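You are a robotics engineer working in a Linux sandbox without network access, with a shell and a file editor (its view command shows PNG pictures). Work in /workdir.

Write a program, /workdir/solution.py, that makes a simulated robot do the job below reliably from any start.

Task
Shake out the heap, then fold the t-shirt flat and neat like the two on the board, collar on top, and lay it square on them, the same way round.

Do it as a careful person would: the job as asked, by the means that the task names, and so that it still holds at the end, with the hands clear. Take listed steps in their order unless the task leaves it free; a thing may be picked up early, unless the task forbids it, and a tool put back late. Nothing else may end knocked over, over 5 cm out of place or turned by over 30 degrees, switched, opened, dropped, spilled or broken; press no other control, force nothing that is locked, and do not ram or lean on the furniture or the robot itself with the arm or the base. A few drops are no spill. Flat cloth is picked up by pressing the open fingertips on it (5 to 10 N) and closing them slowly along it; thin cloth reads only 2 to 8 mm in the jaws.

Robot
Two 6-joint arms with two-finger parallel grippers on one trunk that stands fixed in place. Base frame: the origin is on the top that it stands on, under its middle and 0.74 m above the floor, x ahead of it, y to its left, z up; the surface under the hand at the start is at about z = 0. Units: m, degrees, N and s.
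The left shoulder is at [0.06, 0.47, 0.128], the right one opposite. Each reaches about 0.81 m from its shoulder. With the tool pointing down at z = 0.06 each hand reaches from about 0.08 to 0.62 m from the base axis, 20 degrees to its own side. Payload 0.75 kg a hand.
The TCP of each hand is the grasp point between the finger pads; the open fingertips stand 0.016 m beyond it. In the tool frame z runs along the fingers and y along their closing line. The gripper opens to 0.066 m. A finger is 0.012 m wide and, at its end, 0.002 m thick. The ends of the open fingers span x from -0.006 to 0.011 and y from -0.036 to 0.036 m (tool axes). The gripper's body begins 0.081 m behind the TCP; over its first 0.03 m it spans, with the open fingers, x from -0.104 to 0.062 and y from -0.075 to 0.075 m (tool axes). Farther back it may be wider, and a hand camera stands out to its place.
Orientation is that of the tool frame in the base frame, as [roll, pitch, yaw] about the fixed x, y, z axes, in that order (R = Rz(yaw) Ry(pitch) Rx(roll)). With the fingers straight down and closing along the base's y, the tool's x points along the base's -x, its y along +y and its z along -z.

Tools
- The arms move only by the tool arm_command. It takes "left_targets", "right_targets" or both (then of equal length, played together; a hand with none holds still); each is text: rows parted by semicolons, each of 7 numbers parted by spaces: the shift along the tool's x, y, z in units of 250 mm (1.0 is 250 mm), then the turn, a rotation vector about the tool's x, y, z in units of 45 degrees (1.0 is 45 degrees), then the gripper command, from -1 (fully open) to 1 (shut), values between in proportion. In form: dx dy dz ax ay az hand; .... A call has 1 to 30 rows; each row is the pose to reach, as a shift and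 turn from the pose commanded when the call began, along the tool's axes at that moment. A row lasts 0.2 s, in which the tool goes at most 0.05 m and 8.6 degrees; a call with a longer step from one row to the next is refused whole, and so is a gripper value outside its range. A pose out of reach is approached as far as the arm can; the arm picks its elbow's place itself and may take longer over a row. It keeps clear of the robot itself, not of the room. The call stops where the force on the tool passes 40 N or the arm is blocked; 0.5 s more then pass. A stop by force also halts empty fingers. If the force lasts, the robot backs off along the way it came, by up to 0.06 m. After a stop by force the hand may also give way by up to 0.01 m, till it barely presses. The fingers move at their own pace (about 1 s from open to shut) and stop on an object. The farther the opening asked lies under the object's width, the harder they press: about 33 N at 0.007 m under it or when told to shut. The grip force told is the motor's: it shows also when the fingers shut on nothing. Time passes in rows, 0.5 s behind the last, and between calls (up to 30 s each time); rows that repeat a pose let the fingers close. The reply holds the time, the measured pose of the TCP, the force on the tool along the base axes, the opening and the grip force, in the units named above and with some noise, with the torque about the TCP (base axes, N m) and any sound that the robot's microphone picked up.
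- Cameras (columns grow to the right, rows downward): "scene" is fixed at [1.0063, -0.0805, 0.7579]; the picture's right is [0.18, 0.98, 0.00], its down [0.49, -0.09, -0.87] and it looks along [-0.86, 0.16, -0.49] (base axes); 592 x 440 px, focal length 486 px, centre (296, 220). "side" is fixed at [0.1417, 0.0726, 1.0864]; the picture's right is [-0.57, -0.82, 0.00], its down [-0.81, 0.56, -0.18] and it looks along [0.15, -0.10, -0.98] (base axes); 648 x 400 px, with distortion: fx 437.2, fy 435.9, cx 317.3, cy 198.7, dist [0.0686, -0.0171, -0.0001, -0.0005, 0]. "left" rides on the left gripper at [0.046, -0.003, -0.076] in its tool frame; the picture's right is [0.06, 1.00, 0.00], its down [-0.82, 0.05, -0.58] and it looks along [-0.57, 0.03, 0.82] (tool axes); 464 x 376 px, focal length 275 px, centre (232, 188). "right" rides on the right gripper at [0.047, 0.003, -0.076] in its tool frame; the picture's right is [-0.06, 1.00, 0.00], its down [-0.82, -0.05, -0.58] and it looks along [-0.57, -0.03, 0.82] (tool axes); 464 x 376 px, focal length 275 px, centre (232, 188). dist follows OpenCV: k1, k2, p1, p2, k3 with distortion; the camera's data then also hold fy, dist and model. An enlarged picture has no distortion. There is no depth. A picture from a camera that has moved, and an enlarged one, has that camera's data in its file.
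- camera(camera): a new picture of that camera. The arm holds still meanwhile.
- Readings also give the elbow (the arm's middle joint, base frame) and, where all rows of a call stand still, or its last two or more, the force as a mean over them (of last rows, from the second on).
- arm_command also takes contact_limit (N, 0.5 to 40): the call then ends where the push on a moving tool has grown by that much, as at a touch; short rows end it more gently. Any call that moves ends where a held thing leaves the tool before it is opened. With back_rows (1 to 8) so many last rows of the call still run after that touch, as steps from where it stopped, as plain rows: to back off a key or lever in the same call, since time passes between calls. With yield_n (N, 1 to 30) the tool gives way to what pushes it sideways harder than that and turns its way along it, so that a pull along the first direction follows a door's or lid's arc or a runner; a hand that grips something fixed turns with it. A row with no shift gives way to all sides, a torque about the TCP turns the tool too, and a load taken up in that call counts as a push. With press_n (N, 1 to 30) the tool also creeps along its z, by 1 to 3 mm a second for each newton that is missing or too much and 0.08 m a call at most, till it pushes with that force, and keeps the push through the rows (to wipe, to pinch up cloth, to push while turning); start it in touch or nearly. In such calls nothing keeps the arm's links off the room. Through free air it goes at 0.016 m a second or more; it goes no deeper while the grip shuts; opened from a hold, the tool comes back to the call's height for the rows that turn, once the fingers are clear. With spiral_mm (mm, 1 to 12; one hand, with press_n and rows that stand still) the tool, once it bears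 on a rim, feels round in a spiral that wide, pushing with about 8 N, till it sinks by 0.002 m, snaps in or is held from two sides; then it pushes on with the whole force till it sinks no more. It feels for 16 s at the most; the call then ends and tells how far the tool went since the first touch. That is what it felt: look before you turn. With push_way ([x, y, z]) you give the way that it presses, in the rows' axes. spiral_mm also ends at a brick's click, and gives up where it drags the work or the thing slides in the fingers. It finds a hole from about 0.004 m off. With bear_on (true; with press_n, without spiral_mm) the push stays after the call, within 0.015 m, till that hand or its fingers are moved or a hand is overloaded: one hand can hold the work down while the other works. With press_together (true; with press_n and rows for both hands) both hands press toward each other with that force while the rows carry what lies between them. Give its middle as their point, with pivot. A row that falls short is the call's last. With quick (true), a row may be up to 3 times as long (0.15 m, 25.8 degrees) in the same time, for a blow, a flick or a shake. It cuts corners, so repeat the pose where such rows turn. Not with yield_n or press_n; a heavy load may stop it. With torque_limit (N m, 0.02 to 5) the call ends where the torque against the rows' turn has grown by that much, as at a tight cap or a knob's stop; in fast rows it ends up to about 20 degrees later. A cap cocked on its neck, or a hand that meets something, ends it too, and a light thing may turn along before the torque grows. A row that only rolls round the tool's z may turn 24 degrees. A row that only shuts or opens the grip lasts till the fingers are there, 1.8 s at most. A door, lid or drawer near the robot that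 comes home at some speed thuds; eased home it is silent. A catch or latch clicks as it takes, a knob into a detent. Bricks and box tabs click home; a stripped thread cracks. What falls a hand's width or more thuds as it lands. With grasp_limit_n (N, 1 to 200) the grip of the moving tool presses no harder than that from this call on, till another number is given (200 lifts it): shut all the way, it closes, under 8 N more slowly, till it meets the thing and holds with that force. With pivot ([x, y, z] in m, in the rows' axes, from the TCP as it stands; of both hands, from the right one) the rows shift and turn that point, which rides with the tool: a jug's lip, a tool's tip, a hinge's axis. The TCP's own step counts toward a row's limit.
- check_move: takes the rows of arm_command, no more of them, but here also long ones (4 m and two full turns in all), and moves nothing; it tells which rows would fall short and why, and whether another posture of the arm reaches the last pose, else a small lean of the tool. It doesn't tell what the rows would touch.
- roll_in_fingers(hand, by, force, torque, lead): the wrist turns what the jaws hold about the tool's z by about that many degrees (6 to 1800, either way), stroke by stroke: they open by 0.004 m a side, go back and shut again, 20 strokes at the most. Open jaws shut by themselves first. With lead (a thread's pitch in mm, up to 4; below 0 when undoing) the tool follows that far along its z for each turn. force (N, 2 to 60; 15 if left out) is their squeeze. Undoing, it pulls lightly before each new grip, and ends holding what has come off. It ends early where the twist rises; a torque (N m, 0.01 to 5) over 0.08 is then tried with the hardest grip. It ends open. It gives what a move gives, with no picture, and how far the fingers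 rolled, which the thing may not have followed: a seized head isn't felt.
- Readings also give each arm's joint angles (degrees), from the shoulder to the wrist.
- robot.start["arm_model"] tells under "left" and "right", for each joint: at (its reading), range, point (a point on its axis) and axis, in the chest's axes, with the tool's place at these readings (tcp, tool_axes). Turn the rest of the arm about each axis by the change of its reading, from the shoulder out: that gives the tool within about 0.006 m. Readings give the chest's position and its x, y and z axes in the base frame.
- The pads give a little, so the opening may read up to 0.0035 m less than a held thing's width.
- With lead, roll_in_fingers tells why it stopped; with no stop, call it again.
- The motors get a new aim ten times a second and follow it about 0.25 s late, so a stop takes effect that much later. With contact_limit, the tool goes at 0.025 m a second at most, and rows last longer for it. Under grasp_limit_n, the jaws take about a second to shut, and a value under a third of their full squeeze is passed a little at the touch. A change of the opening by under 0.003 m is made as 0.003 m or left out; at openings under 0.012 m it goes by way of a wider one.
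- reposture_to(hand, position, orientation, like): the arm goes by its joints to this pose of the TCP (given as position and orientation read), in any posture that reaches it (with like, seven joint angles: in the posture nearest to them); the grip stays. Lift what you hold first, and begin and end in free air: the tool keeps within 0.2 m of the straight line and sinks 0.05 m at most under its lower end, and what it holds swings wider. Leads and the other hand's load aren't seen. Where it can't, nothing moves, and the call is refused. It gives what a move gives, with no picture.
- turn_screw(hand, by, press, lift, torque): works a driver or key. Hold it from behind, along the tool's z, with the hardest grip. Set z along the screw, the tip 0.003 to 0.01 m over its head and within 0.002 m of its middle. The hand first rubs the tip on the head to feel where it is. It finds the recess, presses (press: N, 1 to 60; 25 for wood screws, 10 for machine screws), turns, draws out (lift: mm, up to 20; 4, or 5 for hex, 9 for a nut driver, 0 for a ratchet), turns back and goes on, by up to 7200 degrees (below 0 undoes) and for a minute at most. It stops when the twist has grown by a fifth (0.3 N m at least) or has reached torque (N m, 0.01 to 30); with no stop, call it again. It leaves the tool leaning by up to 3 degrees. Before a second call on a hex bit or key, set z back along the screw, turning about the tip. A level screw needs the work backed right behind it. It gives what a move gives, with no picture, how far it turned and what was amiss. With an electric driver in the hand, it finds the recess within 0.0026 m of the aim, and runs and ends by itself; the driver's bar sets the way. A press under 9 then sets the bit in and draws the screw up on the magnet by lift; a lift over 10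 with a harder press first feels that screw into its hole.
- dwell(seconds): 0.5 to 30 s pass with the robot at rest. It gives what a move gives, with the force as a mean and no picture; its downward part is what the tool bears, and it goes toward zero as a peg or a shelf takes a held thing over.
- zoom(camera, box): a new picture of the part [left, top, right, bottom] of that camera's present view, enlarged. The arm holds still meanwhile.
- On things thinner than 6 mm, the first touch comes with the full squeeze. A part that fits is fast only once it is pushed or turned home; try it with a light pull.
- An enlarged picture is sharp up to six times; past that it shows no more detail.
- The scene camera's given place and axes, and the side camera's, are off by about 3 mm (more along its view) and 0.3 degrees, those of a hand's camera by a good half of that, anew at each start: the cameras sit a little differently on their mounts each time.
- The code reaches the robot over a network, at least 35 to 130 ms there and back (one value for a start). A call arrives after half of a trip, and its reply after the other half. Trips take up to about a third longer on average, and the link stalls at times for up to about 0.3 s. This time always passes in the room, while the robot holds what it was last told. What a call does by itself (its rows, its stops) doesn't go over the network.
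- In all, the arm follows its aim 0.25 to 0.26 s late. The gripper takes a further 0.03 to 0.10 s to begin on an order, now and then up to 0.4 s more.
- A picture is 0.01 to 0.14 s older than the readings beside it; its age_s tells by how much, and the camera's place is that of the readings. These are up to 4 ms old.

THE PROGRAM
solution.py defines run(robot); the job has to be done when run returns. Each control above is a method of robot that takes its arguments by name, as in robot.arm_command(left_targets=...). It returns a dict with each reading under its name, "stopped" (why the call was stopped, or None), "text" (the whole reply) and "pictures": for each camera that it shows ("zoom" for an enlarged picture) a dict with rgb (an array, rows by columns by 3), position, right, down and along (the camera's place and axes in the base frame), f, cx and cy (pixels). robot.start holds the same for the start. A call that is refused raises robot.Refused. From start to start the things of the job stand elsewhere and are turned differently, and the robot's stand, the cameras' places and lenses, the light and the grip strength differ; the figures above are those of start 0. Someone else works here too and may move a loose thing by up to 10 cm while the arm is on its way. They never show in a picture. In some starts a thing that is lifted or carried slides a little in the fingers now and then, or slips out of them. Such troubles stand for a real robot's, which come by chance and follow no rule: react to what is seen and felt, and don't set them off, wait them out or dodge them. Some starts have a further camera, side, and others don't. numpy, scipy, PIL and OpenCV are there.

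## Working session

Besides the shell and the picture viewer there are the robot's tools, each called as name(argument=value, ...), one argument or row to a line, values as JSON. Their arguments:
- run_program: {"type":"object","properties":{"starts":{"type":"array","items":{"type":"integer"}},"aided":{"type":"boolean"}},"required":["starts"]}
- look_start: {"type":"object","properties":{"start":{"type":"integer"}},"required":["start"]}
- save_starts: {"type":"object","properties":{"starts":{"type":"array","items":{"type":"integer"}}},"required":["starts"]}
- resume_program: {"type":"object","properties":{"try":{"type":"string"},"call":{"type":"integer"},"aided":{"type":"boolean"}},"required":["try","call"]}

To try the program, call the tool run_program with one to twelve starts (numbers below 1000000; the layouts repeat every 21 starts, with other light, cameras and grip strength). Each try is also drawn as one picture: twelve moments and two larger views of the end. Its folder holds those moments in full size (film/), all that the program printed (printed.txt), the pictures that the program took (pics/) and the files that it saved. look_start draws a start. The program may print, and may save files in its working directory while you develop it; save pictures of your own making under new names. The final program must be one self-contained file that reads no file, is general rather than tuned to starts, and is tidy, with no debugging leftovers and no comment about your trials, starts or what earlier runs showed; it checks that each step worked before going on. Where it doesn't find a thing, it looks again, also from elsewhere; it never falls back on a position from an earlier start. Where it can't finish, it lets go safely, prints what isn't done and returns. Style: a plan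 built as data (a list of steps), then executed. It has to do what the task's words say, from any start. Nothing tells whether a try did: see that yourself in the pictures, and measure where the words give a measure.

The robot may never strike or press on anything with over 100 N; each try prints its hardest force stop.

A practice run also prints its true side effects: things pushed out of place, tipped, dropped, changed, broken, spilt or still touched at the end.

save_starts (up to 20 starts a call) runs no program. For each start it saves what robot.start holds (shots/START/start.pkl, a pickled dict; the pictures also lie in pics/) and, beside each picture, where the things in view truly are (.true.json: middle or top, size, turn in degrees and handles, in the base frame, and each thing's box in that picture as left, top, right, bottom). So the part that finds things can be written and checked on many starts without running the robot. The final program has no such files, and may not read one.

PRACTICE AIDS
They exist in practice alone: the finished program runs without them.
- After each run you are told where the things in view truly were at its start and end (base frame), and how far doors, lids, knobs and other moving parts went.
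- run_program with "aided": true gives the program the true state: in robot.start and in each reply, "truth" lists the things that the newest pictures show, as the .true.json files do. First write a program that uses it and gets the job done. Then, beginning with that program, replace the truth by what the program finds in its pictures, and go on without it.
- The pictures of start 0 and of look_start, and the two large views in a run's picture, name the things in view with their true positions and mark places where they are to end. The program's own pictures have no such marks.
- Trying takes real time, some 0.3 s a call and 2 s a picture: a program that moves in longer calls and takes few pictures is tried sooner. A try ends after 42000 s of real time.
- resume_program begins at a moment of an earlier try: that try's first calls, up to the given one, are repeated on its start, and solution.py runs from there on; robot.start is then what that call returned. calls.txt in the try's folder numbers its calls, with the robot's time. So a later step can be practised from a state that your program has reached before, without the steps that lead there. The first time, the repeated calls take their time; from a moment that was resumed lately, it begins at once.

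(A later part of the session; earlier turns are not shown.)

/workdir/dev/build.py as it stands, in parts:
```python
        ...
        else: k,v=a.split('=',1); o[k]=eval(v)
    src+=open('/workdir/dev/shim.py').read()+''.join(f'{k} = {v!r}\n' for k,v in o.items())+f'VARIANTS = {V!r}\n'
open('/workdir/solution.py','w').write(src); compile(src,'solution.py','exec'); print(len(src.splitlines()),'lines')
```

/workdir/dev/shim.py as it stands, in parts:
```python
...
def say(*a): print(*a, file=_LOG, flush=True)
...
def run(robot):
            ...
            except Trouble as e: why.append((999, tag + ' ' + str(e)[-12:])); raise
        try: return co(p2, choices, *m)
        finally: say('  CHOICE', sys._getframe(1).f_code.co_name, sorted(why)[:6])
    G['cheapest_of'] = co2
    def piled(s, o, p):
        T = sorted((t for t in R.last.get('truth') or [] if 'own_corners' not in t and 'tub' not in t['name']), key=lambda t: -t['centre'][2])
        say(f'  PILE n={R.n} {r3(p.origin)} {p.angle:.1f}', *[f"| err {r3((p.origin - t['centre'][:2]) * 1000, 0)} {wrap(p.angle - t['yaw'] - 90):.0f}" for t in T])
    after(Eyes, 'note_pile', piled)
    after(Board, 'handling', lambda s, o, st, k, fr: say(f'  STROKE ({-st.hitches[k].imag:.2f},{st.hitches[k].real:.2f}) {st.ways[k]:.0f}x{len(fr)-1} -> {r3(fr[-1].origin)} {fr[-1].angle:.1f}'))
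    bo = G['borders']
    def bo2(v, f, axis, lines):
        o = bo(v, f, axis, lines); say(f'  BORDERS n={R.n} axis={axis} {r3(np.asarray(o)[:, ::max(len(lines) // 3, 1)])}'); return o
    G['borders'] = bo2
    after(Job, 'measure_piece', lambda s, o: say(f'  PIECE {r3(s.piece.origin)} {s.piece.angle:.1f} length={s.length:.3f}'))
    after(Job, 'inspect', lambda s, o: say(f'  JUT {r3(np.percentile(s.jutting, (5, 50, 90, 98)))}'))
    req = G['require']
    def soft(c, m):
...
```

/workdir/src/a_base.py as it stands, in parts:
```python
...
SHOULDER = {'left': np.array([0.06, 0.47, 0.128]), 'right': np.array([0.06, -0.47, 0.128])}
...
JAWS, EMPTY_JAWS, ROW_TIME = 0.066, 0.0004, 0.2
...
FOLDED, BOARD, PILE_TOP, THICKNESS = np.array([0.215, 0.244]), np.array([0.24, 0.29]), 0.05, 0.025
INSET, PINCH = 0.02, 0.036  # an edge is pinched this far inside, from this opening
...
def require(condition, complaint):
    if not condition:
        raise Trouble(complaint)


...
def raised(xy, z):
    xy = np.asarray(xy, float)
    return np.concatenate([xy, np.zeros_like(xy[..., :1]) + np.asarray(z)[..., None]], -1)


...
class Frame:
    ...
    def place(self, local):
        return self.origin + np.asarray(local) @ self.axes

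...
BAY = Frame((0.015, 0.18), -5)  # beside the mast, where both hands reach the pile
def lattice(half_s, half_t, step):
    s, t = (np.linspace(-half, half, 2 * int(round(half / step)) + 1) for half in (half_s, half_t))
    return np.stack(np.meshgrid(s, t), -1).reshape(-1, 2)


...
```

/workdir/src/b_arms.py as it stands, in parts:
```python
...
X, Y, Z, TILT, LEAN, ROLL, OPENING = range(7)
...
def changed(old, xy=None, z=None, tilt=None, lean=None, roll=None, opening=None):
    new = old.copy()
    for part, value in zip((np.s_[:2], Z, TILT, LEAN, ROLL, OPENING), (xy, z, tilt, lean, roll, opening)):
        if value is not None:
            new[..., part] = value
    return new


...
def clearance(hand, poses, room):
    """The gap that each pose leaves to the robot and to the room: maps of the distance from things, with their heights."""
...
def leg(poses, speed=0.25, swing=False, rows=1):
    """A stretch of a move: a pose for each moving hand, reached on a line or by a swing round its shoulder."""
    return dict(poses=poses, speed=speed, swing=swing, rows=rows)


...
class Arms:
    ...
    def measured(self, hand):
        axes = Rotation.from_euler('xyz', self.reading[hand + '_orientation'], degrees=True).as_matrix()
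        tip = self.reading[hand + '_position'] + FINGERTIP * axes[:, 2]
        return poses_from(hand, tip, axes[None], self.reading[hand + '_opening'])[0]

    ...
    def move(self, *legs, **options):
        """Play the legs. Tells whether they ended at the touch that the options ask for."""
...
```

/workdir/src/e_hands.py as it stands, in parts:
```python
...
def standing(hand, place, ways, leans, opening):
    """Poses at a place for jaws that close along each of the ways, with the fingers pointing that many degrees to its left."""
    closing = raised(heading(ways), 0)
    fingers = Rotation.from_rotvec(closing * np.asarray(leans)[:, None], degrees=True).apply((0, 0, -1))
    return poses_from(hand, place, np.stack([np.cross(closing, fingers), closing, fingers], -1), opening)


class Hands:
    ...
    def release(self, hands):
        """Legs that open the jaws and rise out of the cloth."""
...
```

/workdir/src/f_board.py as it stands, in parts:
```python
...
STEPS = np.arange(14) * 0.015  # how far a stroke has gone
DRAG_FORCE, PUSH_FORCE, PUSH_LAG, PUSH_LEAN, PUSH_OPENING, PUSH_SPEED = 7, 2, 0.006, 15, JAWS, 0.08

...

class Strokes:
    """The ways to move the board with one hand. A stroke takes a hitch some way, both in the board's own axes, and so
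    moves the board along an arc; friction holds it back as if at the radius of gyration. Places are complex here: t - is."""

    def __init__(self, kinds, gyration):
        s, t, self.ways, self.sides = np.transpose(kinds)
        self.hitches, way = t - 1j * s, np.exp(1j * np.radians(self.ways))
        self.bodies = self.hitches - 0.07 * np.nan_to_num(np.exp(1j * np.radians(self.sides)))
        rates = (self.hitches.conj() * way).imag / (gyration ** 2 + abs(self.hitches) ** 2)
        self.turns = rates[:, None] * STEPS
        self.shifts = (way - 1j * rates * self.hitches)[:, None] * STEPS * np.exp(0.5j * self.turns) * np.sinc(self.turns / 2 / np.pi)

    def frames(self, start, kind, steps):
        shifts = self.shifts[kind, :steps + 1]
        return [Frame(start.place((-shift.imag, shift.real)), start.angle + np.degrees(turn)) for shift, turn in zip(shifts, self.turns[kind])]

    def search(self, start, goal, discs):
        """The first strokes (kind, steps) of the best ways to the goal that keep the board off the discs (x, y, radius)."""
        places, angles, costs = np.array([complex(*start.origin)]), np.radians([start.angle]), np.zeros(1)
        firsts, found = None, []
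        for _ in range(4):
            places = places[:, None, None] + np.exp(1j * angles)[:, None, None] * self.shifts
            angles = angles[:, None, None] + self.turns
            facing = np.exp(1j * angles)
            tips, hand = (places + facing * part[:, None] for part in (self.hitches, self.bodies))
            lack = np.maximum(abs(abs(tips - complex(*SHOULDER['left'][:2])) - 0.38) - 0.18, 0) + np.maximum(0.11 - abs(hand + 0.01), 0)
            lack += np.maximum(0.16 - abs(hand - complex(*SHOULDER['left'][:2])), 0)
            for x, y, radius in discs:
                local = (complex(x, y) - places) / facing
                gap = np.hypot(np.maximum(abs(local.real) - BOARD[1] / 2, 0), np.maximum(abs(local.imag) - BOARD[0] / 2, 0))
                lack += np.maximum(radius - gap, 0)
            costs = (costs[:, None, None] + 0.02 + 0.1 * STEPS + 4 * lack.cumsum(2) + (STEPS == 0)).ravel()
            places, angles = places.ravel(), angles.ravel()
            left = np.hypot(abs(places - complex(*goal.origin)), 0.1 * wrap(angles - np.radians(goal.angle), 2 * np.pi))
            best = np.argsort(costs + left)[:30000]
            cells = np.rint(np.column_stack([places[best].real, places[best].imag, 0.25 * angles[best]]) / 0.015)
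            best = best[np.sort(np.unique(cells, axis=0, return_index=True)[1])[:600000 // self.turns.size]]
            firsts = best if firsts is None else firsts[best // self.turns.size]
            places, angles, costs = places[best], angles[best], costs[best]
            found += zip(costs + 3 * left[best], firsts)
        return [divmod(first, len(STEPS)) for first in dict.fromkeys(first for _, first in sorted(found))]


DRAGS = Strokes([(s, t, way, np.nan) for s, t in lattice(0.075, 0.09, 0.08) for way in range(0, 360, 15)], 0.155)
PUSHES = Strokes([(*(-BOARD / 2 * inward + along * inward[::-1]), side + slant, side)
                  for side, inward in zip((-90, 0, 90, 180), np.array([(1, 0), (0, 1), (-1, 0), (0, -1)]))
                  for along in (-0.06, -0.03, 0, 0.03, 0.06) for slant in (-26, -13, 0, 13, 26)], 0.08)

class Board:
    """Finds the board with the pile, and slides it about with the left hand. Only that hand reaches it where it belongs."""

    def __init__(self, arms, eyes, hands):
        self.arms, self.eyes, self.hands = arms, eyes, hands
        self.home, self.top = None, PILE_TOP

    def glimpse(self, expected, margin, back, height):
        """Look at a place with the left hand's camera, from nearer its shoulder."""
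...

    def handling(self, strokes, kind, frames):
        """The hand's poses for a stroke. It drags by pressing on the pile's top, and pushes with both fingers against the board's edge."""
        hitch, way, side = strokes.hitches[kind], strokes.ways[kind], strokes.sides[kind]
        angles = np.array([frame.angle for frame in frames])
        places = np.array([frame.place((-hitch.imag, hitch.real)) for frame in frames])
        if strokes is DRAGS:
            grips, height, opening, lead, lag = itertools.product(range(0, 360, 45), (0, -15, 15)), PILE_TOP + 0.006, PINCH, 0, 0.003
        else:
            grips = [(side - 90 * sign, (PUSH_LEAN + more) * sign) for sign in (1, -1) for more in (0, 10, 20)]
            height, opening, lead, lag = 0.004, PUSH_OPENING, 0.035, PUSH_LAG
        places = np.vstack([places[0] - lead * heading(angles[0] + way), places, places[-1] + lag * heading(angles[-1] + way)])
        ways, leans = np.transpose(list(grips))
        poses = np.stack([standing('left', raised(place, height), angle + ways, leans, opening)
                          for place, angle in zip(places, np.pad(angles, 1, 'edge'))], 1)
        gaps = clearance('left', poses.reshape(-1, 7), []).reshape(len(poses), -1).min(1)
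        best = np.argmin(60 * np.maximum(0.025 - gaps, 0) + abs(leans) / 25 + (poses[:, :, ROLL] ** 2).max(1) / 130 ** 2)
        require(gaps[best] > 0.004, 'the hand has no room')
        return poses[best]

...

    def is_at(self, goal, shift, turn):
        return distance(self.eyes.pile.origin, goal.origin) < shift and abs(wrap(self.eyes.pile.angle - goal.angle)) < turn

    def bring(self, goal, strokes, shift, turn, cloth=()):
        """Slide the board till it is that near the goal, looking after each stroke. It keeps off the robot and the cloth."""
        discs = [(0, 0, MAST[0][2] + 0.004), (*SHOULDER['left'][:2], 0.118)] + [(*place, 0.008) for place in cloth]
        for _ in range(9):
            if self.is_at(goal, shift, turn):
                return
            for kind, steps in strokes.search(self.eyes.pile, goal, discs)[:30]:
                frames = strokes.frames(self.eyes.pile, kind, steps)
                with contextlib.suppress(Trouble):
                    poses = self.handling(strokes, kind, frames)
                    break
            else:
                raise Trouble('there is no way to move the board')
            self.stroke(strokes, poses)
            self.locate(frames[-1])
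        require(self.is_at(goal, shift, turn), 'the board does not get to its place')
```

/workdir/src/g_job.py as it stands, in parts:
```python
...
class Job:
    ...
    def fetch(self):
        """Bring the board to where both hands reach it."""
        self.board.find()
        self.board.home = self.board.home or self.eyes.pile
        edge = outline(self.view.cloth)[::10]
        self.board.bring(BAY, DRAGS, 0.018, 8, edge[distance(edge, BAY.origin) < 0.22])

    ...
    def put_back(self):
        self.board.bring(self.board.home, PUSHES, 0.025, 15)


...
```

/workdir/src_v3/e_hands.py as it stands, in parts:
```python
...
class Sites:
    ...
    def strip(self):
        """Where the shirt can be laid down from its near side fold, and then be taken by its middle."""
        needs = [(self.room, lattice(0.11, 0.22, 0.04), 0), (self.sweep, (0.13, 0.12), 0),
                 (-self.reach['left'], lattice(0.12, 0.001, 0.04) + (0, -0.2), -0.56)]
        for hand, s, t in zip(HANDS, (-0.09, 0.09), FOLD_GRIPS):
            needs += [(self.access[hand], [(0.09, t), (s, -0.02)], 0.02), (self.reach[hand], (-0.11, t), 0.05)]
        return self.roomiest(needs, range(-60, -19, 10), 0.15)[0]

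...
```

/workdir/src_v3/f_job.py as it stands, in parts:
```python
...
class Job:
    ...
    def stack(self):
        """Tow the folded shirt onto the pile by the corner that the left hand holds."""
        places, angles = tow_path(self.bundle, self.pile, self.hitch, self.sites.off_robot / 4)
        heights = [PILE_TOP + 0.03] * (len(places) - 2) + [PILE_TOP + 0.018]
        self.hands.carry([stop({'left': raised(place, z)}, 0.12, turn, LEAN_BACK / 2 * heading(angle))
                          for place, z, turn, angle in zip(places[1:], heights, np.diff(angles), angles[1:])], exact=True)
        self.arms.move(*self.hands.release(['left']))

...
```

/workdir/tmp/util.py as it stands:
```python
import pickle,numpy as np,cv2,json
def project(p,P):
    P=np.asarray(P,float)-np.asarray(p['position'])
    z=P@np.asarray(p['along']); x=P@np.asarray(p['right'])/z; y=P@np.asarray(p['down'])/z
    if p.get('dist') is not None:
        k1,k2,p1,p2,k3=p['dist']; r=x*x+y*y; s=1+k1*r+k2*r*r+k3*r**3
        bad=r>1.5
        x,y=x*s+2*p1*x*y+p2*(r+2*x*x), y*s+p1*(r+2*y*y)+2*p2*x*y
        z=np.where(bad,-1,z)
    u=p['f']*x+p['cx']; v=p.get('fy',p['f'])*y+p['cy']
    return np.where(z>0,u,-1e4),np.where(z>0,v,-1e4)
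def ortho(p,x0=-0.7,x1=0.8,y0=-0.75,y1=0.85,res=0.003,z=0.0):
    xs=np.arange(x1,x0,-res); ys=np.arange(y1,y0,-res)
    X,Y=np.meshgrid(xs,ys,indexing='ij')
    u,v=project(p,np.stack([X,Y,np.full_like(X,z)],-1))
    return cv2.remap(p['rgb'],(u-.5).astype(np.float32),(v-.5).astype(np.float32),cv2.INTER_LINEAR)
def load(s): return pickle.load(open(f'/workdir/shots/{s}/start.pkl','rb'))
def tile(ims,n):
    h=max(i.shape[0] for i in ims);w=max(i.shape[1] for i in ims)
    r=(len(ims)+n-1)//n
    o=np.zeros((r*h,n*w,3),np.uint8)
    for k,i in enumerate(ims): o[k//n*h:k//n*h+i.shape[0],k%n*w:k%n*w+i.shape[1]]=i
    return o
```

```bash
cd /workdir; cat > tmp/bl.py <<'E'
import sys,re
for n in sys.argv[2:]:
    L=open(f'runs/{sys.argv[1]}_start{n}/log.txt').read().split('== put_back',1)[-1].splitlines(); print('--',n)
    for i,l in enumerate(L):
        if 'PILE' in l or 'STROKE' in l or 'TROUBLE' in l: print(l.strip()[:110])
        if 'stroke' in l and 'arm_command' in l:
            m=re.search(r'F=(\[.*?\])',L[i+1]); a=[x for x in L[i+1:i+5] if 'aim=' in x][:1]
            print('   ',l.split()[0],re.search(r'targets=\d+',l)[0][8:],'P' if 'press' in l else '','STOP' if 'STOP' in l else '',m[1].replace(' ',''),(a[0].strip()[2:].replace(' ','').replace('.0,',',').replace('.0]',']') if a and 'STOP' not in l else re.search(r'p=(\[.*?\]) o=(\[.*?\])',L[i+1])[0].replace(' ','')))
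E
python tmp/bl.py 012 4 20 2 | cut -c1-150
```

```text
-- 4
PILE n=18 [-0.344, 0.144] 41.0 | err [-1.0, -4.0] -0 | err [3.0, -4.0] 2 | err [-1.0, -4.0] 1
STROKE (-0.07,0.00) 330x12 -> [-0.191, 0.128] 18.4
    [19 4   [-0.7,-1.5,2.0] aim=[-0.393,0.2,0.086][0,0,-10]got=[-0.412,0.188,0.089][8,-1,-10]
    [20 6 P  [-7.8,-2.5,9.1] aim=[-0.374,0.212,0.053][0,0,-10]got=[-0.404,0.194,0.053][10,-1,-10]
    [21 17 P  [-7.4,-1.7,8.0] aim=[-0.192,0.211,0.053][0,0,27]got=[-0.195,0.215,0.046][-0,0,25]
PILE n=25 [-0.146, 0.156] 18.6
STROKE (0.07,-0.09) 45x4 -> [-0.117, 0.209] 17.6
    [26 10   [0.0,-1.6,1.1] aim=[-0.207,0.057,0.086][0,0,-6]got=[-0.196,0.052,0.082][-1,-0,-5]
    [27 6 P  [1.8,0.6,9.1] aim=[-0.218,0.061,0.06][0,0,-6]got=[-0.205,0.054,0.05][-0,-0,-5]
    [28 7 P  [-5.0,-8.3,8.8] aim=[-0.19,0.118,0.05][0,0,-6]got=[-0.194,0.113,0.048][1,0,-7]
PILE n=31 [-0.121, 0.22] 14.8
STROKE (0.07,0.09) 300x5 -> [-0.066, 0.173] 10.2
    [32 8   [0.1,-0.1,3.1] aim=[-0.015,0.17,0.086][0,0,-29]got=[-0.014,0.176,0.087][-1,-0,-28]
    [33 6 P  [0.4,-0.8,6.8] aim=[-0.015,0.165,0.055][0,0,-29]got=[-0.015,0.171,0.047][-1,-1,-28]
    [34 8 P  [-2.4,6.4,9.4] aim=[0.037,0.107,0.047][0,0,-14]got=[0.03,0.111,0.044][-0,1,-15]
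PILE n=37 [-0.071, 0.172] 9.5
STROKE (-0.07,-0.09) 15x7 -> [0.01, 0.178] -5.8
    [38 9   [-0.9,-0.4,2.1] aim=[-0.172,0.231,0.086][0,0,-9]got=[-0.165,0.225,0.085][-0,-0,-7]
    [39 6 P  [2.1,-0.6,8.1] aim=[-0.179,0.238,0.057][0,0,-9]got=[-0.17,0.229,0.048][0,-1,-7]
    [40 10 P  [-5.4,-2.9,7.9] aim=[-0.076,0.269,0.048][0,0,19]got=[-0.084,0.269,0.045][1,0,18]
PILE n=43 [-0.003, 0.199] -5.4
STROKE (-0.07,-0.09) 315x2 -> [0.017, 0.176] -4.9
    [44 9   [-0.1,-0.9,2.3] aim=[-0.085,0.282,0.086][0,0,13]got=[-0.078,0.282,0.085][-0,-0,13]
    [45 6 P  [0.7,0.0,8.8] aim=[-0.093,0.281,0.057][0,0,13]got=[-0.084,0.281,0.046][-1,-0,14]
    [46 5 P  [-1.1,5.1,10.7] aim=[-0.072,0.256,0.046][0,0,20]got=[-0.076,0.262,0.043][-0,0,19]
PILE n=49 [0.009, 0.181] -2.8
STROKE (0.03,0.14) 154x12 -> [-0.162, 0.215] 10.5
    [50 7   [-4.1,3.5,-1.9] aim=[0.229,0.189,0.175][-7,16,82]got=[0.233,0.189,0.17][-8,17,82]
    [51 4   [0.7,-1.4,1.6] aim=[0.183,0.127,0.034][-10,23,115]got=[0.186,0.124,0.035][-10,23,115]
    [52 6 P  [-1.3,1.9,3.3] aim=[0.179,0.13,0.003][-10,23,115]got=[0.184,0.126,0.01][-10,23,115]
    [53 17 P  [3.2,-4.2,2.0] aim=[-0.023,0.216,0.01][12,22,60]got=[-0.012,0.217,0.017][11,22,62]
PILE n=57 [-0.125, 0.199] 2.7
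STROKE (-0.00,0.14) 154x13 -> [-0.297, 0.171] 28.6
    [58 7   [0.2,-0.6,2.5] aim=[0.13,0.201,0.177][1,18,60]got=[0.13,0.205,0.177][1,18,60]
    [59 4   [0.9,-0.5,1.9] aim=[0.052,0.192,0.034][2,25,85]got=[0.049,0.193,0.038][2,25,84]
    [60 6 P  [-2.6,-1.5,0.7] aim=[0.055,0.192,0][2,25,85]got=[0.05,0.194,0.01][2,26,85]
    [61 17 P  [3.7,2.9,0.3] aim=[-0.173,0.24,0.01][24,7,14]got=[-0.158,0.241,0.02][23,7,15]
PILE n=64 [-0.261, 0.176] 18.4
STROKE (-0.03,0.14) 154x7 -> [-0.334, 0.134] 37.6
    [65 7   [-0.2,-0.8,2.9] aim=[-0.052,0.219,0.17][15,11,25]got=[-0.052,0.215,0.173][16,11,25]
    [66 3   [0.3,-1.1,2.6] aim=[-0.098,0.246,0.034][21,15,34]got=[-0.1,0.241,0.04][21,14,34]
    [67 6 P STOP [0.5,3.6,4.2] p=[-0.0924,0.2456,0.0257]o=[178.9,26.3,17.7]
TROUBLE a move was stopped: stopped in row 4 (left hand): the force on the tool passed its limit at 48 N (the 
STROKE (-0.03,0.14) 154x7 -> [-0.334, 0.134] 37.6
    [68 4   [-0.1,-0.8,2.0] aim=[-0.098,0.246,0.034][21,15,34]got=[-0.099,0.242,0.038][21,14,34]
    [69 6 P STOP [0.7,3.6,4.7] p=[-0.0919,0.2455,0.0255]o=[179.0,25.7,17.6]
TROUBLE a move was stopped: stopped in row 4 (left hand): the force on the tool passed its limit at 49 N (the 
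STROKE (-0.03,0.14) 154x7 -> [-0.334, 0.134] 37.6
    [70 4   [-0.9,-1.4,2.0] aim=[-0.098,0.246,0.034][21,15,34]got=[-0.099,0.245,0.039][21,14,34]
    [71 6 P STOP [0.4,2.7,4.8] p=[-0.0926,0.2467,0.0257]o=[179.1,26.3,17.8]
TROUBLE a move was stopped: stopped in row 5 (left hand): the force on the tool passed its limit at 51 N (the 
-- 20
PILE n=12 [-0.295, 0.231] 15.8
STROKE (-0.07,0.00) 0x13 -> [-0.139, 0.235] -12.5
    [13 11   [-0.8,-0.4,1.9] aim=[-0.315,0.303,0.086][0,0,-37]got=[-0.313,0.3,0.077][-1,-1,-36]
    [14 6 P  [-0.5,-0.3,6.6] aim=[-0.317,0.307,0.065][0,0,-37]got=[-0.315,0.302,0.045][-1,-0,-37]
    [15 16 P  [-6.4,-0.4,10.4] aim=[-0.121,0.312,0.045][0,0,10]got=[-0.13,0.311,0.041][1,0,9]
PILE n=18 [-0.143, 0.255] -7.0
STROKE (-0.00,0.00) 345x11 -> [0.01, 0.194] -7.0
    [19 9   [-0.8,-0.1,1.3] aim=[-0.143,0.255,0.086][0,0,-36]got=[-0.132,0.255,0.085][-1,-0,-35]
    [20 6 P  [0.7,0.1,4.8] aim=[-0.153,0.256,0.057][0,0,-36]got=[-0.141,0.254,0.045][-1,-0,-35]
    [21 14 P  [-4.4,4.8,8.8] aim=[0.003,0.193,0.045][0,0,-3]got=[-0.005,0.196,0.04][1,0,-4]
PILE n=24 [-0.012, 0.199] -7.2
STROKE (0.07,0.09) 330x2 -> [0.011, 0.18] -6.3
    [25 8   [-1.2,-1.1,1.4] aim=[0.068,0.113,0.086][0,0,9]got=[0.076,0.108,0.086][-1,-0,9]
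    [26 6 P  [0.4,-0.2,5.9] aim=[0.061,0.119,0.056][0,0,9]got=[0.072,0.112,0.044][-0,-0,10]
    [27 5 P  [-3.4,6.2,8.6] aim=[0.087,0.099,0.044][0,0,12]got=[0.077,0.103,0.039][-1,0,11]
PILE n=30 [-0.005, 0.193] -6.3
STROKE (0.07,0.09) 345x2 -> [0.02, 0.179] -4.0
    [31 8   [-0.5,-1.3,2.4] aim=[0.077,0.108,0.086][0,0,9]got=[0.083,0.103,0.084][0,-0,9]
    [32 6 P  [0.9,-0.2,6.1] aim=[0.07,0.114,0.058][0,0,9]got=[0.079,0.107,0.043][0,-0,9]
    [33 5 P  [-4.0,3.2,8.5] aim=[0.101,0.103,0.043][0,0,11]got=[0.09,0.104,0.04][-0,0,11]
PILE n=36 [0.003, 0.184] -8.8
STROKE (-0.00,0.14) 154x10 -> [-0.131, 0.196] 11.2
    [37 7   [0.0,-1.0,1.4] aim=[0.175,0.142,0.034][-7,13,-61]got=[0.184,0.143,0.03][-7,13,-61]
    [38 6 P  [2.3,0.3,8.4] aim=[0.167,0.141,0.008][-7,13,-61]got=[0.177,0.141,0][-7,13,-61]
    [39 15 P  [2.3,-4.0,-1.6] aim=[-0.003,0.225,0][6,14,-115]got=[0,0.227,0.002][5,14,-113]
PILE n=42 [-0.123, 0.196] 6.4
STROKE (0.03,0.14) 154x11 -> [-0.283, 0.203] 18.6
    [43 8   [-0.8,-1.0,2.8] aim=[0.07,0.171,0.165][1,12,65]got=[0.063,0.174,0.165][2,12,63]
    [44 3   [-0.4,-0.8,1.6] aim=[0.057,0.17,0.034][2,15,83]got=[0.051,0.172,0.037][2,15,82]
    [45 6 P  [-2.3,-2.1,2.2] aim=[0.064,0.169,0.001][2,15,83]got=[0.056,0.17,0.003][2,15,82]
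    [46 15 P  [3.9,3.7,-1.5] aim=[-0.135,0.22,0.003][13,8,31]got=[-0.124,0.224,0.006][11,8,32]
PILE n=50 [-0.226, 0.176] 18.5
STROKE (0.06,0.14) 180x3 -> [-0.267, 0.178] 13.5
    [51 7   [-1.0,-0.7,1.9] aim=[0.007,0.167,0.169][7,9,40]got=[0.009,0.165,0.176][8,10,39]
    [52 3   [0.9,-0.3,1.7] aim=[-0.036,0.177,0.034][9,12,52]got=[-0.039,0.173,0.042][10,12,52]
    [53 6 P  [-3.5,-1.8,0.7] aim=[-0.033,0.181,-0.004][9,12,52]got=[-0.039,0.176,0.004][10,13,52]
    [54 7 P  [4.3,5.4,4.9] aim=[-0.115,0.156,0.004][10,11,46]got=[-0.105,0.16,0.011][10,11,47]
PILE n=58 [-0.228, 0.176] 18.3
STROKE (0.12,-0.03) 90x3 -> [-0.233, 0.219] 14.7
    [59 10   [2.4,4.3,-1.8] p=[-0.0858,0.1295,0.182]o=[-176.2,1.9,104.1]
TROUBLE a move fell short put_back:1276/bring:1021/stroke:998/move:336/w:1354/send:364
STROKE (0.12,-0.03) 90x3 -> [-0.233, 0.219] 14.7
    [60 6   [4.0,10.4,0.3] aim=[-0.208,0.019,0.034][-10,11,-48]got=[-0.204,0.012,0.034][-10,10,-48]
    [61 6 P  [-1.6,-7.1,9.6] aim=[-0.211,0.027,0.004][-10,11,-48]got=[-0.207,0.015,0.001][-9,11,-48]
    [62 8 P  [-3.5,-7.9,3.9] aim=[-0.236,0.109,0.001][-9,12,-52]got=[-0.234,0.106,0.001][-10,12,-52]
PILE n=65 [-0.249, 0.252] 12.1
STROKE (-0.03,0.14) 180x3 -> [-0.29, 0.235] 14.8
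    [66 8   [-0.1,-2.9,2.6] aim=[-0.049,0.296,0.17][9,6,26]got=[-0.045,0.299,0.171][9,7,26]
    [67 3   [-0.1,-1.0,2.0] aim=[-0.079,0.319,0.034][12,9,34]got=[-0.081,0.319,0.038][13,8,34]
    [68 6 P  [-3.0,-2.8,-1.8] aim=[-0.077,0.319,-0][12,9,34]got=[-0.081,0.321,0.005][13,8,35]
    [69 7 P STOP [1.5,3.9,9.4] p=[-0.0779,0.3204,0.0206]o=[-179.2,14.6,14.0]
TROUBLE a move was stopped: stopped in row 3 (left hand): the force on the tool passed its limit at 48 N (the 
STROKE (-0.03,0.14) 180x3 -> [-0.29, 0.235] 14.8
    [70 4   [-0.9,0.4,1.9] aim=[-0.079,0.319,0.034][12,9,34]got=[-0.082,0.318,0.037][13,8,34]
    [71 6 P  [-3.2,-3.0,-1.6] aim=[-0.076,0.32,0.001][12,9,34]got=[-0.079,0.319,0.005][13,8,34]
    [72 7 P STOP [3.5,5.5,10.7] p=[-0.0764,0.3185,0.0207]o=[-179.5,14.7,14.5]
TROUBLE a move was stopped: stopped in row 3 (left hand): the force on the tool passed its limit at 55 N (the 
-- 2
PILE n=18 [-0.222, 0.158] 56.0 | err [-2.0, 0.0] -2 | err [2.0, 1.0] -0 | err [-2.0, 1.0] -1
STROKE (-0.07,0.09) 315x13 -> [-0.099, 0.151] 21.4
    [19 4   [0.1,-0.7,1.5] aim=[-0.234,0.275,0.086][0,0,-22]got=[-0.231,0.277,0.079][-2,-1,-22]
    [20 6 P  [0.2,0.9,7.1] aim=[-0.236,0.273,0.063][0,0,-22]got=[-0.234,0.275,0.04][-1,-1,-22]
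    [21 16 P  [-6.3,0.7,9.8] aim=[-0.043,0.251,0.04][0,0,44]got=[-0.051,0.251,0.035][1,1,43]
PILE n=31 [-0.095, 0.136] 28.5 | err [-7.0, 4.0] -4 | err [-2.0, 3.0] -3 | err [1.0, -0.0] -5
STROKE (0.07,-0.09) 90x6 -> [-0.106, 0.207] 16.2
    [32 7   [-0.9,-0.5,1.7] aim=[-0.138,0.027,0.086][-12,-9,37]got=[-0.128,0.026,0.079][-13,-10,37]
    [33 6 P  [-1.9,-2.2,5.6] aim=[-0.147,0.028,0.063][-12,-9,37]got=[-0.135,0.029,0.04][-13,-10,37]
    [34 9 P  [-2.2,-6.8,8.6] aim=[-0.182,0.114,0.04][-11,-10,40]got=[-0.175,0.107,0.035][-11,-10,40]
PILE n=38 [-0.112, 0.192] 16.4
STROKE (-0.07,-0.09) 0x10 -> [0.018, 0.183] -0.7
    [39 10   [-0.4,-0.4,1.3] aim=[-0.219,0.238,0.086][0,0,-22]got=[-0.223,0.246,0.087][-0,1,-22]
    [40 6 P  [0.1,0.0,3.7] aim=[-0.215,0.231,0.055][0,0,-22]got=[-0.22,0.239,0.04][-0,0,-22]
    [41 13 P  [-5.4,-1.6,6.4] aim=[-0.064,0.251,0.04][0,0,14]got=[-0.07,0.249,0.036][1,0,13]
PILE n=44 [0.035, 0.185] 10.2
STROKE (-0.07,-0.09) 30x2 -> [0.054, 0.194] 5.2
    [45 9   [-0.3,-0.7,1.0] aim=[-0.066,0.243,0.086][0,0,6]got=[-0.06,0.245,0.084][-1,-0,6]
    [46 6 P  [0.1,1.2,3.9] aim=[-0.073,0.241,0.058][0,0,6]got=[-0.066,0.243,0.041][-1,-0,6]
    [47 5 P  [-4.2,-3.8,6.7] aim=[-0.047,0.261,0.041][0,0,14]got=[-0.051,0.258,0.037][1,0,14]
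PILE n=50 [0.048, 0.195] 6.4
STROKE (0.07,0.09) 210x4 -> [0.01, 0.18] -3.7
    [51 7   [0.1,0.0,1.3] aim=[0.146,0.13,0.086][0,0,8]got=[0.15,0.134,0.086][-1,-0,8]
    [52 6 P  [0.5,-0.3,3.9] aim=[0.142,0.126,0.056][0,0,8]got=[0.147,0.13,0.042][-1,-1,9]
    [53 7 P  [2.8,7.0,7.6] aim=[0.088,0.094,0.042][0,0,9]got=[0.095,0.097,0.036][-0,-0,9]
PILE n=56 [0.007, 0.178] -2.6
STROKE (0.06,0.14) 154x10 -> [-0.129, 0.24] 0.1
    [57 8   [-0.4,-0.6,2.3] aim=[0.18,0.095,0.034][-5,14,-69]got=[0.172,0.088,0.032][-5,15,-70]
    [58 6 P  [0.4,-1.0,7.5] aim=[0.188,0.102,0.006][-5,14,-69]got=[0.178,0.094,-0.001][-5,15,-70]
    [59 14 P  [2.0,-4.7,2.2] aim=[0.019,0.19,-0.001][3,15,-100]got=[0.024,0.189,-0.002][2,14,-99]
PILE n=68 [-0.117, 0.198] -8.5 | err [-3.0, 2.0] -5 | err [-2.0, 0.0] -4 | err [21.0, -14.0] -5
STROKE (0.03,0.14) 154x13 -> [-0.298, 0.251] 5.9
    [69 6   [0.7,-0.5,2.7] aim=[0.051,0.127,0.034][-2,15,97]got=[0.047,0.129,0.035][-2,15,97]
    [70 6 P  [0.4,0.2,7.7] aim=[0.054,0.126,0.003][-2,15,97]got=[0.05,0.127,-0][-2,15,97]
    [71 17 P  [4.4,3.4,3.8] aim=[-0.153,0.237,-0][11,10,40]got=[-0.148,0.238,-0.003][11,10,40]
PILE n=81 [-0.28, 0.209] 0.3 | err [6.0, -2.0] -2 | err [5.0, -4.0] 0 | err [27.0, -14.0] 0
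STROKE (0.12,0.06) 64x3 -> [-0.286, 0.237] 11.6
    [82 6   [-0.7,-0.8,2.2] aim=[-0.234,0.057,0.034][-12,9,-35]got=[-0.237,0.06,0.036][-12,9,-35]
    [83 6 P  [-3.7,-6.8,7.4] aim=[-0.232,0.055,0.002][-12,9,-35]got=[-0.234,0.059,-0.006][-12,9,-35]
    [84 8 P  [-3.3,-6.5,2.5] aim=[-0.2,0.135,-0.006][-10,11,-49]got=[-0.195,0.131,-0.005][-10,11,-48]
PILE n=93 [-0.279, 0.234] 6.5 | err [8.0, -5.0] -1 | err [7.0, -6.0] 1 | err [31.0, -16.0] -1
STROKE (0.12,0.06) 116x2 -> [-0.295, 0.259] 6.6
    [94 6   [-0.7,-0.7,0.8] aim=[-0.187,0.092,0.034][-12,10,-39]got=[-0.19,0.095,0.04][-11,9,-39]
    [95 6 P  [-1.7,-1.6,6.7] aim=[-0.184,0.09,-0.002][-12,10,-39]got=[-0.189,0.094,-0.005][-11,10,-39]
    [96 6 P  [-3.5,-7.0,-1.2] aim=[-0.222,0.15,-0.005][-10,11,-47]got=[-0.216,0.145,-0.005][-11,11,-46]
PILE n=105 [-0.28, 0.247] 7.9 | err [9.0, -5.0] -1 | err [8.0, -6.0] 1 | err [32.0, -15.0] -1
STROKE (-0.06,0.14) 180x1 -> [-0.293, 0.241] 9.6
    [106 4   [-1.2,0.2,1.3] aim=[-0.11,0.332,0.034][13,8,30]got=[-0.114,0.334,0.04][14,8,29]
    [107 6 P  [-1.4,1.1,2.1] aim=[-0.106,0.329,-0.002][13,8,30]got=[-0.111,0.332,0.012][14,8,29]
    [108 5 P  [3.4,1.8,0.0] aim=[-0.162,0.321,0.012][14,6,23]got=[-0.157,0.322,0.007][13,6,23]
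PILE n=118 [-0.282, 0.248] 7.0 | err [7.0, -4.0] -2 | err [6.0, -5.0] -0 | err [30.0, -14.0] -2
STROKE (-0.12,-0.06) -116x12 -> [-0.214, 0.158] 52.0
    [119 8   [4.7,0.6,-1.3] p=[-0.2816,0.3996,0.1472]o=[174.0,-10.3,-58.7]
TROUBLE a move fell short put_back:1276/bring:1021/stroke:998/move:336/w:1354/send:364
STROKE (-0.12,-0.06) -116x12 -> [-0.214, 0.158] 52.0
    [120 4   [5.3,0.3,-1.2] p=[-0.2986,0.3951,0.1486]o=[175.1,-11.8,-64.7]
TROUBLE a move fell short put_back:1276/bring:1021/stroke:998/move:336/w:1354/send:364
STROKE (-0.12,-0.06) -116x12 -> [-0.214, 0.158] 52.0
    [121 3   [5.7,1.0,-2.2] p=[-0.3082,0.3942,0.1497]o=[176.2,-12.2,-68.6]
TROUBLE a move fell short put_back:1276/bring:1021/stroke:998/move:336/w:1354/send:364
```

```bash
cd /workdir; cp src/f_board.py tmp/f_board_pushes.py
python - <<'E'
p='src/f_board.py'; s=open(p).read()
s=s.replace("DRAG_FORCE, PUSH_FORCE, PUSH_LAG, PUSH_LEAN, PUSH_OPENING, PUSH_SPEED = 7, 2, 0.006, 15, JAWS, 0.08","DRAG_FORCE, DRAG_OPENING, GYRATION = 7, PINCH, 0.155  # friction holds the board back as if at that radius")
old=s[s.index("class Strokes:"):s.index("    def frames(self")]
new='''class Strokes:
    """The ways to drag the board with one hand. A stroke takes a hitch some way, both in the board's own axes, and so
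    moves the board along an arc. Places are complex here: t - is."""

    def __init__(self):
        s, t, self.ways = np.transpose([(s, t, way) for s, t in lattice(0.065, 0.08, 0.07) for way in range(0, 360, 15)])
        self.hitches, way = t - 1j * s, np.exp(1j * np.radians(self.ways))
        rates = (self.hitches.conj() * way).imag / (GYRATION ** 2 + abs(self.hitches) ** 2)
        self.turns = rates[:, None] * STEPS
        self.shifts = (way - 1j * rates * self.hitches)[:, None] * STEPS * np.exp(0.5j * self.turns) * np.sinc(self.turns / 2 / np.pi)

'''
s=s.replace(old,new)
old=s[s.index("            tips, hand = (places"):s.index("            for x, y, radius in discs:")]
new='''            hand = places + facing * self.hitches[:, None]
            lack = np.maximum(abs(abs(hand - complex(*SHOULDER['left'][:2])) - 0.38) - 0.18, 0) + np.maximum(0.11 - abs(hand + 0.01), 0)
'''
s=s.replace(old,new)
old=s[s.index("DRAGS = Strokes("):s.index("class Board:")]
s=s.replace(old,"")
s=s.replace("self.home, self.top = None, PILE_TOP","self.home, self.top, self.strokes = None, PILE_TOP, Strokes()")
old=s[s.index("    def handling(self"):s.index("    def is_at")]
new='''    def handling(self, kind, frames):
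        """The hand's poses for a stroke."""
        hitch, height = self.strokes.hitches[kind], (PILE_TOP + self.top) / 2 + 0.004
        ways, leans = np.transpose(list(itertools.product(range(0, 360, 45), (0, -15, 15))))
        poses = np.stack([standing('left', raised(frame.place((-hitch.imag, hitch.real)), height), frame.angle + ways, leans, DRAG_OPENING)
                          for frame in frames], 1)
        gaps = clearance('left', poses.reshape(-1, 7), []).reshape(len(poses), -1).min(1)
        best = np.argmin(60 * np.maximum(0.025 - gaps, 0) + abs(leans) / 25 + (poses[:, :, ROLL] ** 2).max(1) / 130 ** 2)
        require(gaps[best] > 0.004, 'the hand has no room')
        return poses[best]

    def stroke(self, poses):
        """Press the fingertips on the pile and take it along."""
        above, near = ({'left': changed(poses[0], z=poses[0, Z] + height)} for height in (0.12, 0.03))
        self.arms.move(*self.hands.release(['left']), leg(above, 0.6, swing=True), leg(near, 0.3))
        poses[:, :2] += self.arms.aim['left'][:2] - self.arms.measured('left')[:2]
        self.arms.move(leg({'left': poses[0]}, 0.1), leg({'left': poses[0]}, rows=5), press_n=DRAG_FORCE)
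        poses[:, Z] = self.arms.aim['left'][Z]
        self.arms.move(*(leg({'left': p}, 0.1) for p in poses[1:]), leg({'left': poses[-1]}), press_n=DRAG_FORCE)

'''
s=s.replace(old,new)
s=s.replace("def bring(self, goal, strokes, shift","def bring(self, goal, shift").replace("in strokes.search(","in self.strokes.search(").replace("frames = strokes.frames(","frames = self.strokes.frames(").replace("self.handling(strokes, kind, frames)","self.handling(kind, frames)").replace("self.stroke(strokes, poses)","self.stroke(poses)")
open(p,'w').write(s)
p='src/g_job.py'; s=open(p).read()
s=s.replace("bring(BAY, DRAGS, ","bring(BAY, ").replace("self.board.home, PUSHES, 0.025, 15","self.board.home, 0.025, 15")
open(p,'w').write(s)
p='dev/shim.py'; s=open(p).read()
s=s.replace("lambda s, o, st, k, fr: say(f'  STROKE ({-st.hitches[k].imag:.2f},{st.hitches[k].real:.2f}) {st.ways[k]:.0f}x","lambda s, o, k, fr: say(f'  STROKE ({-s.strokes.hitches[k].imag:.2f},{s.strokes.hitches[k].real:.2f}) {s.strokes.ways[k]:.0f}x")
open(p,'w').write(s)
E
cd tmp; MODE="board" timeout 550 python reh.py 0 4 8 10 13 15 16 20 2>&1 | tail -20; cat ../sim/h.py
```

```text
0 fetch 2 x3 | back 2 x3 | [0.001 0.011] -3
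4 fetch 2 x3 | back 2 x3 | [0.004 0.002] 1
8 fetch 2 x2 | back 2 x3 | [-0.003 -0.009] 0
10 fetch 2 x3 | back 2 x2 | [0.023 0.003] 2
13 fetch 2 x4 | back 2 x3 | [ 0.006 -0.001] -4
15 fetch -0l:[bring, stroke][-0.3   0.08  0.17][ 0  0 -3] x3 | back 2 x2 | [0.006 0.   ] -5
16 fetch 2 x3 | back 2 x4 | [0.002 0.   ] -3
20 fetch 2 x2 | back 2 x2 | [0.007 0.005] -4
"""stand-in harness: python h.py FIRST LAST flat|heap|strip start:seed ... [K=V ...]"""
import sys,os,time,traceback,pickle
os.environ['OPENBLAS_NUM_THREADS']='1'
sys.path[:0]=['/workdir/sim','/workdir/tmp']
import numpy as np,cv2
cv2.setNumThreads(1)
from fake import Fake
from util import tile
def build(over={}):
    G={}
    for f in sorted(os.listdir('/workdir/src')):
        if f.endswith('.py'): exec(compile(open('/workdir/src/'+f).read(),f,'exec'),G)
    G.update(over); return G
def play(start,seed,state,first,last,over={},cl={},film=False):
    G=build(over); par=dict(bend=.008,comp=.12,shear=1.); par.update(cl)
    r=Fake(start,seed,None,film=film,**par); job=G['Job'](r); ims=[]; log=[]
    def snap(tag,c=(.13,.1),w=.8):
        a=r.top(c,w,over.get('PX',200)).copy(); cv2.putText(a,f'{start}:{seed} {tag} {r.t:.0f}',(2,11),0,.38,(255,255,0),1); ims.append(a)
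    req=G['require']
    def soft(c,m):
        if not c and sys._getframe(1).f_code.co_name in('fold_sides','fold_across') and not over.get('STRICT'): log.append('!'+m)
        else: req(c,m)
    G['require']=soft
    co=G['cheapest_of']
    def co2(plan,choices,*m):
        why=[]
        def p2(*c):
            try: o=plan(*c); why.append(round(float(o[0]),1)); return o
            except G['Trouble'] as e: why.append(str(e)[-14:]); raise
        try: return co(p2,choices,*m)
        finally:
            if over.get('WHY'): log.append([(i,w) for i,w in enumerate(why) if not isinstance(w,str)])
    G['cheapest_of']=co2
    ch=G['Hands'].cheapest
    def ch2(self,options):
        try: return ch(self,options)
        except G['Trouble']:
            if over.get('WHY',0)>1: log.append({h:(p[0,:3].round(2).tolist(),round(float(G['clearance'](h,p,self.arms.room).max()),3),round(float(abs(p[:,5]).min()))) for h,(p,c) in options.items()})
            raise
    G['Hands'].cheapest=ch2
    bf=G['Job'].by_fold
    def bf2(self):
        try: return bf(self)
        except G['Trouble'] as e:
            if over.get('WHY') and self.shirt.face_up: log.append(f'fold:{str(e)[-12:]} {self.shirt.side_fold()[1].round(1)}')
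            raise
    G['Job'].by_fold=bf2
    ho=G['Hands'].hoist
    def ho2(self,places):
        ho(self,places)
        if over.get('HANG_PIC'):
            log.append({h:[r.c.UV[list(a['att'])][:,:2].min(0).round(2).tolist(),r.c.UV[list(a['att'])][:,:2].max(0).round(2).tolist()] for h,a in r.A.items() if a['held']})
            m=(r.A['left']['p']+r.A['right']['p'])/2; d=r.A['left']['p']-r.A['right']['p']; d[2]=0; d/=np.linalg.norm(d); al=np.cross([0,0,1],d); m[2]=.27
            ims.append(r.render(m-al*1.2,np.stack([d*-np.sign(np.cross([0,0,-1],al)@d)*-1,[0,0,-1],al],1),380,100,100,200,200).copy())
    G['Hands'].hoist=ho2
    for nm in('lay','trail'):
        def w(self,*a,_f=getattr(G['Job'],nm),_n=nm): _f(self,*a); snap(_n)
        setattr(G['Job'],nm,w)
    ok=True
    try:
        job.survey(); log.clear()
        if state is not None:
            state(r.c,job)
            for i in range(30): r.c.step()
            if first>1: job.view=job.eyes.look(); job.unseen=job.view.cloth&False; job.shirt=G['Shirt'](job.view,None,job.unseen)
        for i in range(first,last+1):
            name,fn,_=G['PLAN'][i]
            if fn.__name__=='find_pile':
                if over.get('TRUEPILE',1): job.note_pile(G['Frame'](r.pile[:2]-r.A['left']['off'][:2],r.pyaw+90))
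                else: fn(job); log.append(f"pile err {np.round((job.pile.origin-r.pile[:2]+r.A['left']['off'][:2])*1000)} {G['wrap'](job.pile.angle-r.pyaw-90):.1f}")
                continue
            fn(job)
            if i>=6: snap('end',r.pile[:2],.45); log.append(str(r.score()))
            elif i>2: snap(name[:14]); log.append(f'size {job.size.round(3)}')
    except G['Trouble'] as e:
        ok=False; log.append('TROUBLE '+str(e)+' @'+'/'.join(f'{f.name}:{f.lineno}' for f in traceback.extract_tb(e.__traceback__)[1:])); snap('trouble')
    return dict(ok=ok,log=log,ims=ims,r=r,job=job,G=G)
def parse(av):
    over={};cl={};jobs=[]
    for a in av:
        if '=' in a:
            k,v=a.split('='); (cl if k in('bend','mu','mug','th','shear','comp','slip','side','ghost','double') else over)[k]=eval(v)
        else: jobs.append(tuple(map(int,a.split(':'))))
    return over,cl,jobs
def one(a):
    (start,seed),first,last,mode,over,cl=a; t0=time.time(); rg=np.random.RandomState(seed)
    def flat(c,job):
        ang=[115,-60,25,205][seed%4]+rg.uniform(-8,8); c.flat([(.2,.12),(.2,.13),(.23,.17),(.2,.15)][seed%4],ang,up=bool(seed//4%2))
    try: o=play(start,seed,flat if mode=='flat' else None,first,last,over,cl,film=over.get('FILM',0))
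    except Exception: return f'{start}:{seed} CRASH '+traceback.format_exc()[-700:],[],[]
    r=o['r']; return f"{start}:{seed} t={r.t:.0f} awake={r.awake:.0f} calls={r.calls} wall={time.time()-t0:.0f} {o['log']} {r.notes[:5]}",o['ims'],[a for t,a in r.film or []]
if __name__=='__main__':
    from multiprocessing import Pool
    first,last,mode=int(sys.argv[1]),int(sys.argv[2]),sys.argv[3]; over,cl,jobs=parse(sys.argv[4:])
    with Pool(2) as p: res=p.map(one,[(j,first,last,mode,over,cl) for j in jobs],1)
    n=max(max(len(x[1]) for x in res),1); ims=[]
    for t,a,f in res: print(t); ims+=a+[np.zeros((1,1,3),'u1')]*(n-len(a))
    if n<=4: n*=2
    cv2.imwrite('/workdir/tmp/'+over.get('OUT','o')+'.png',tile(ims,n)[...,::-1])
    if res[0][2]: cv2.imwrite('/workdir/tmp/f.png',tile(res[0][2][:63],9)[...,::-1])
```

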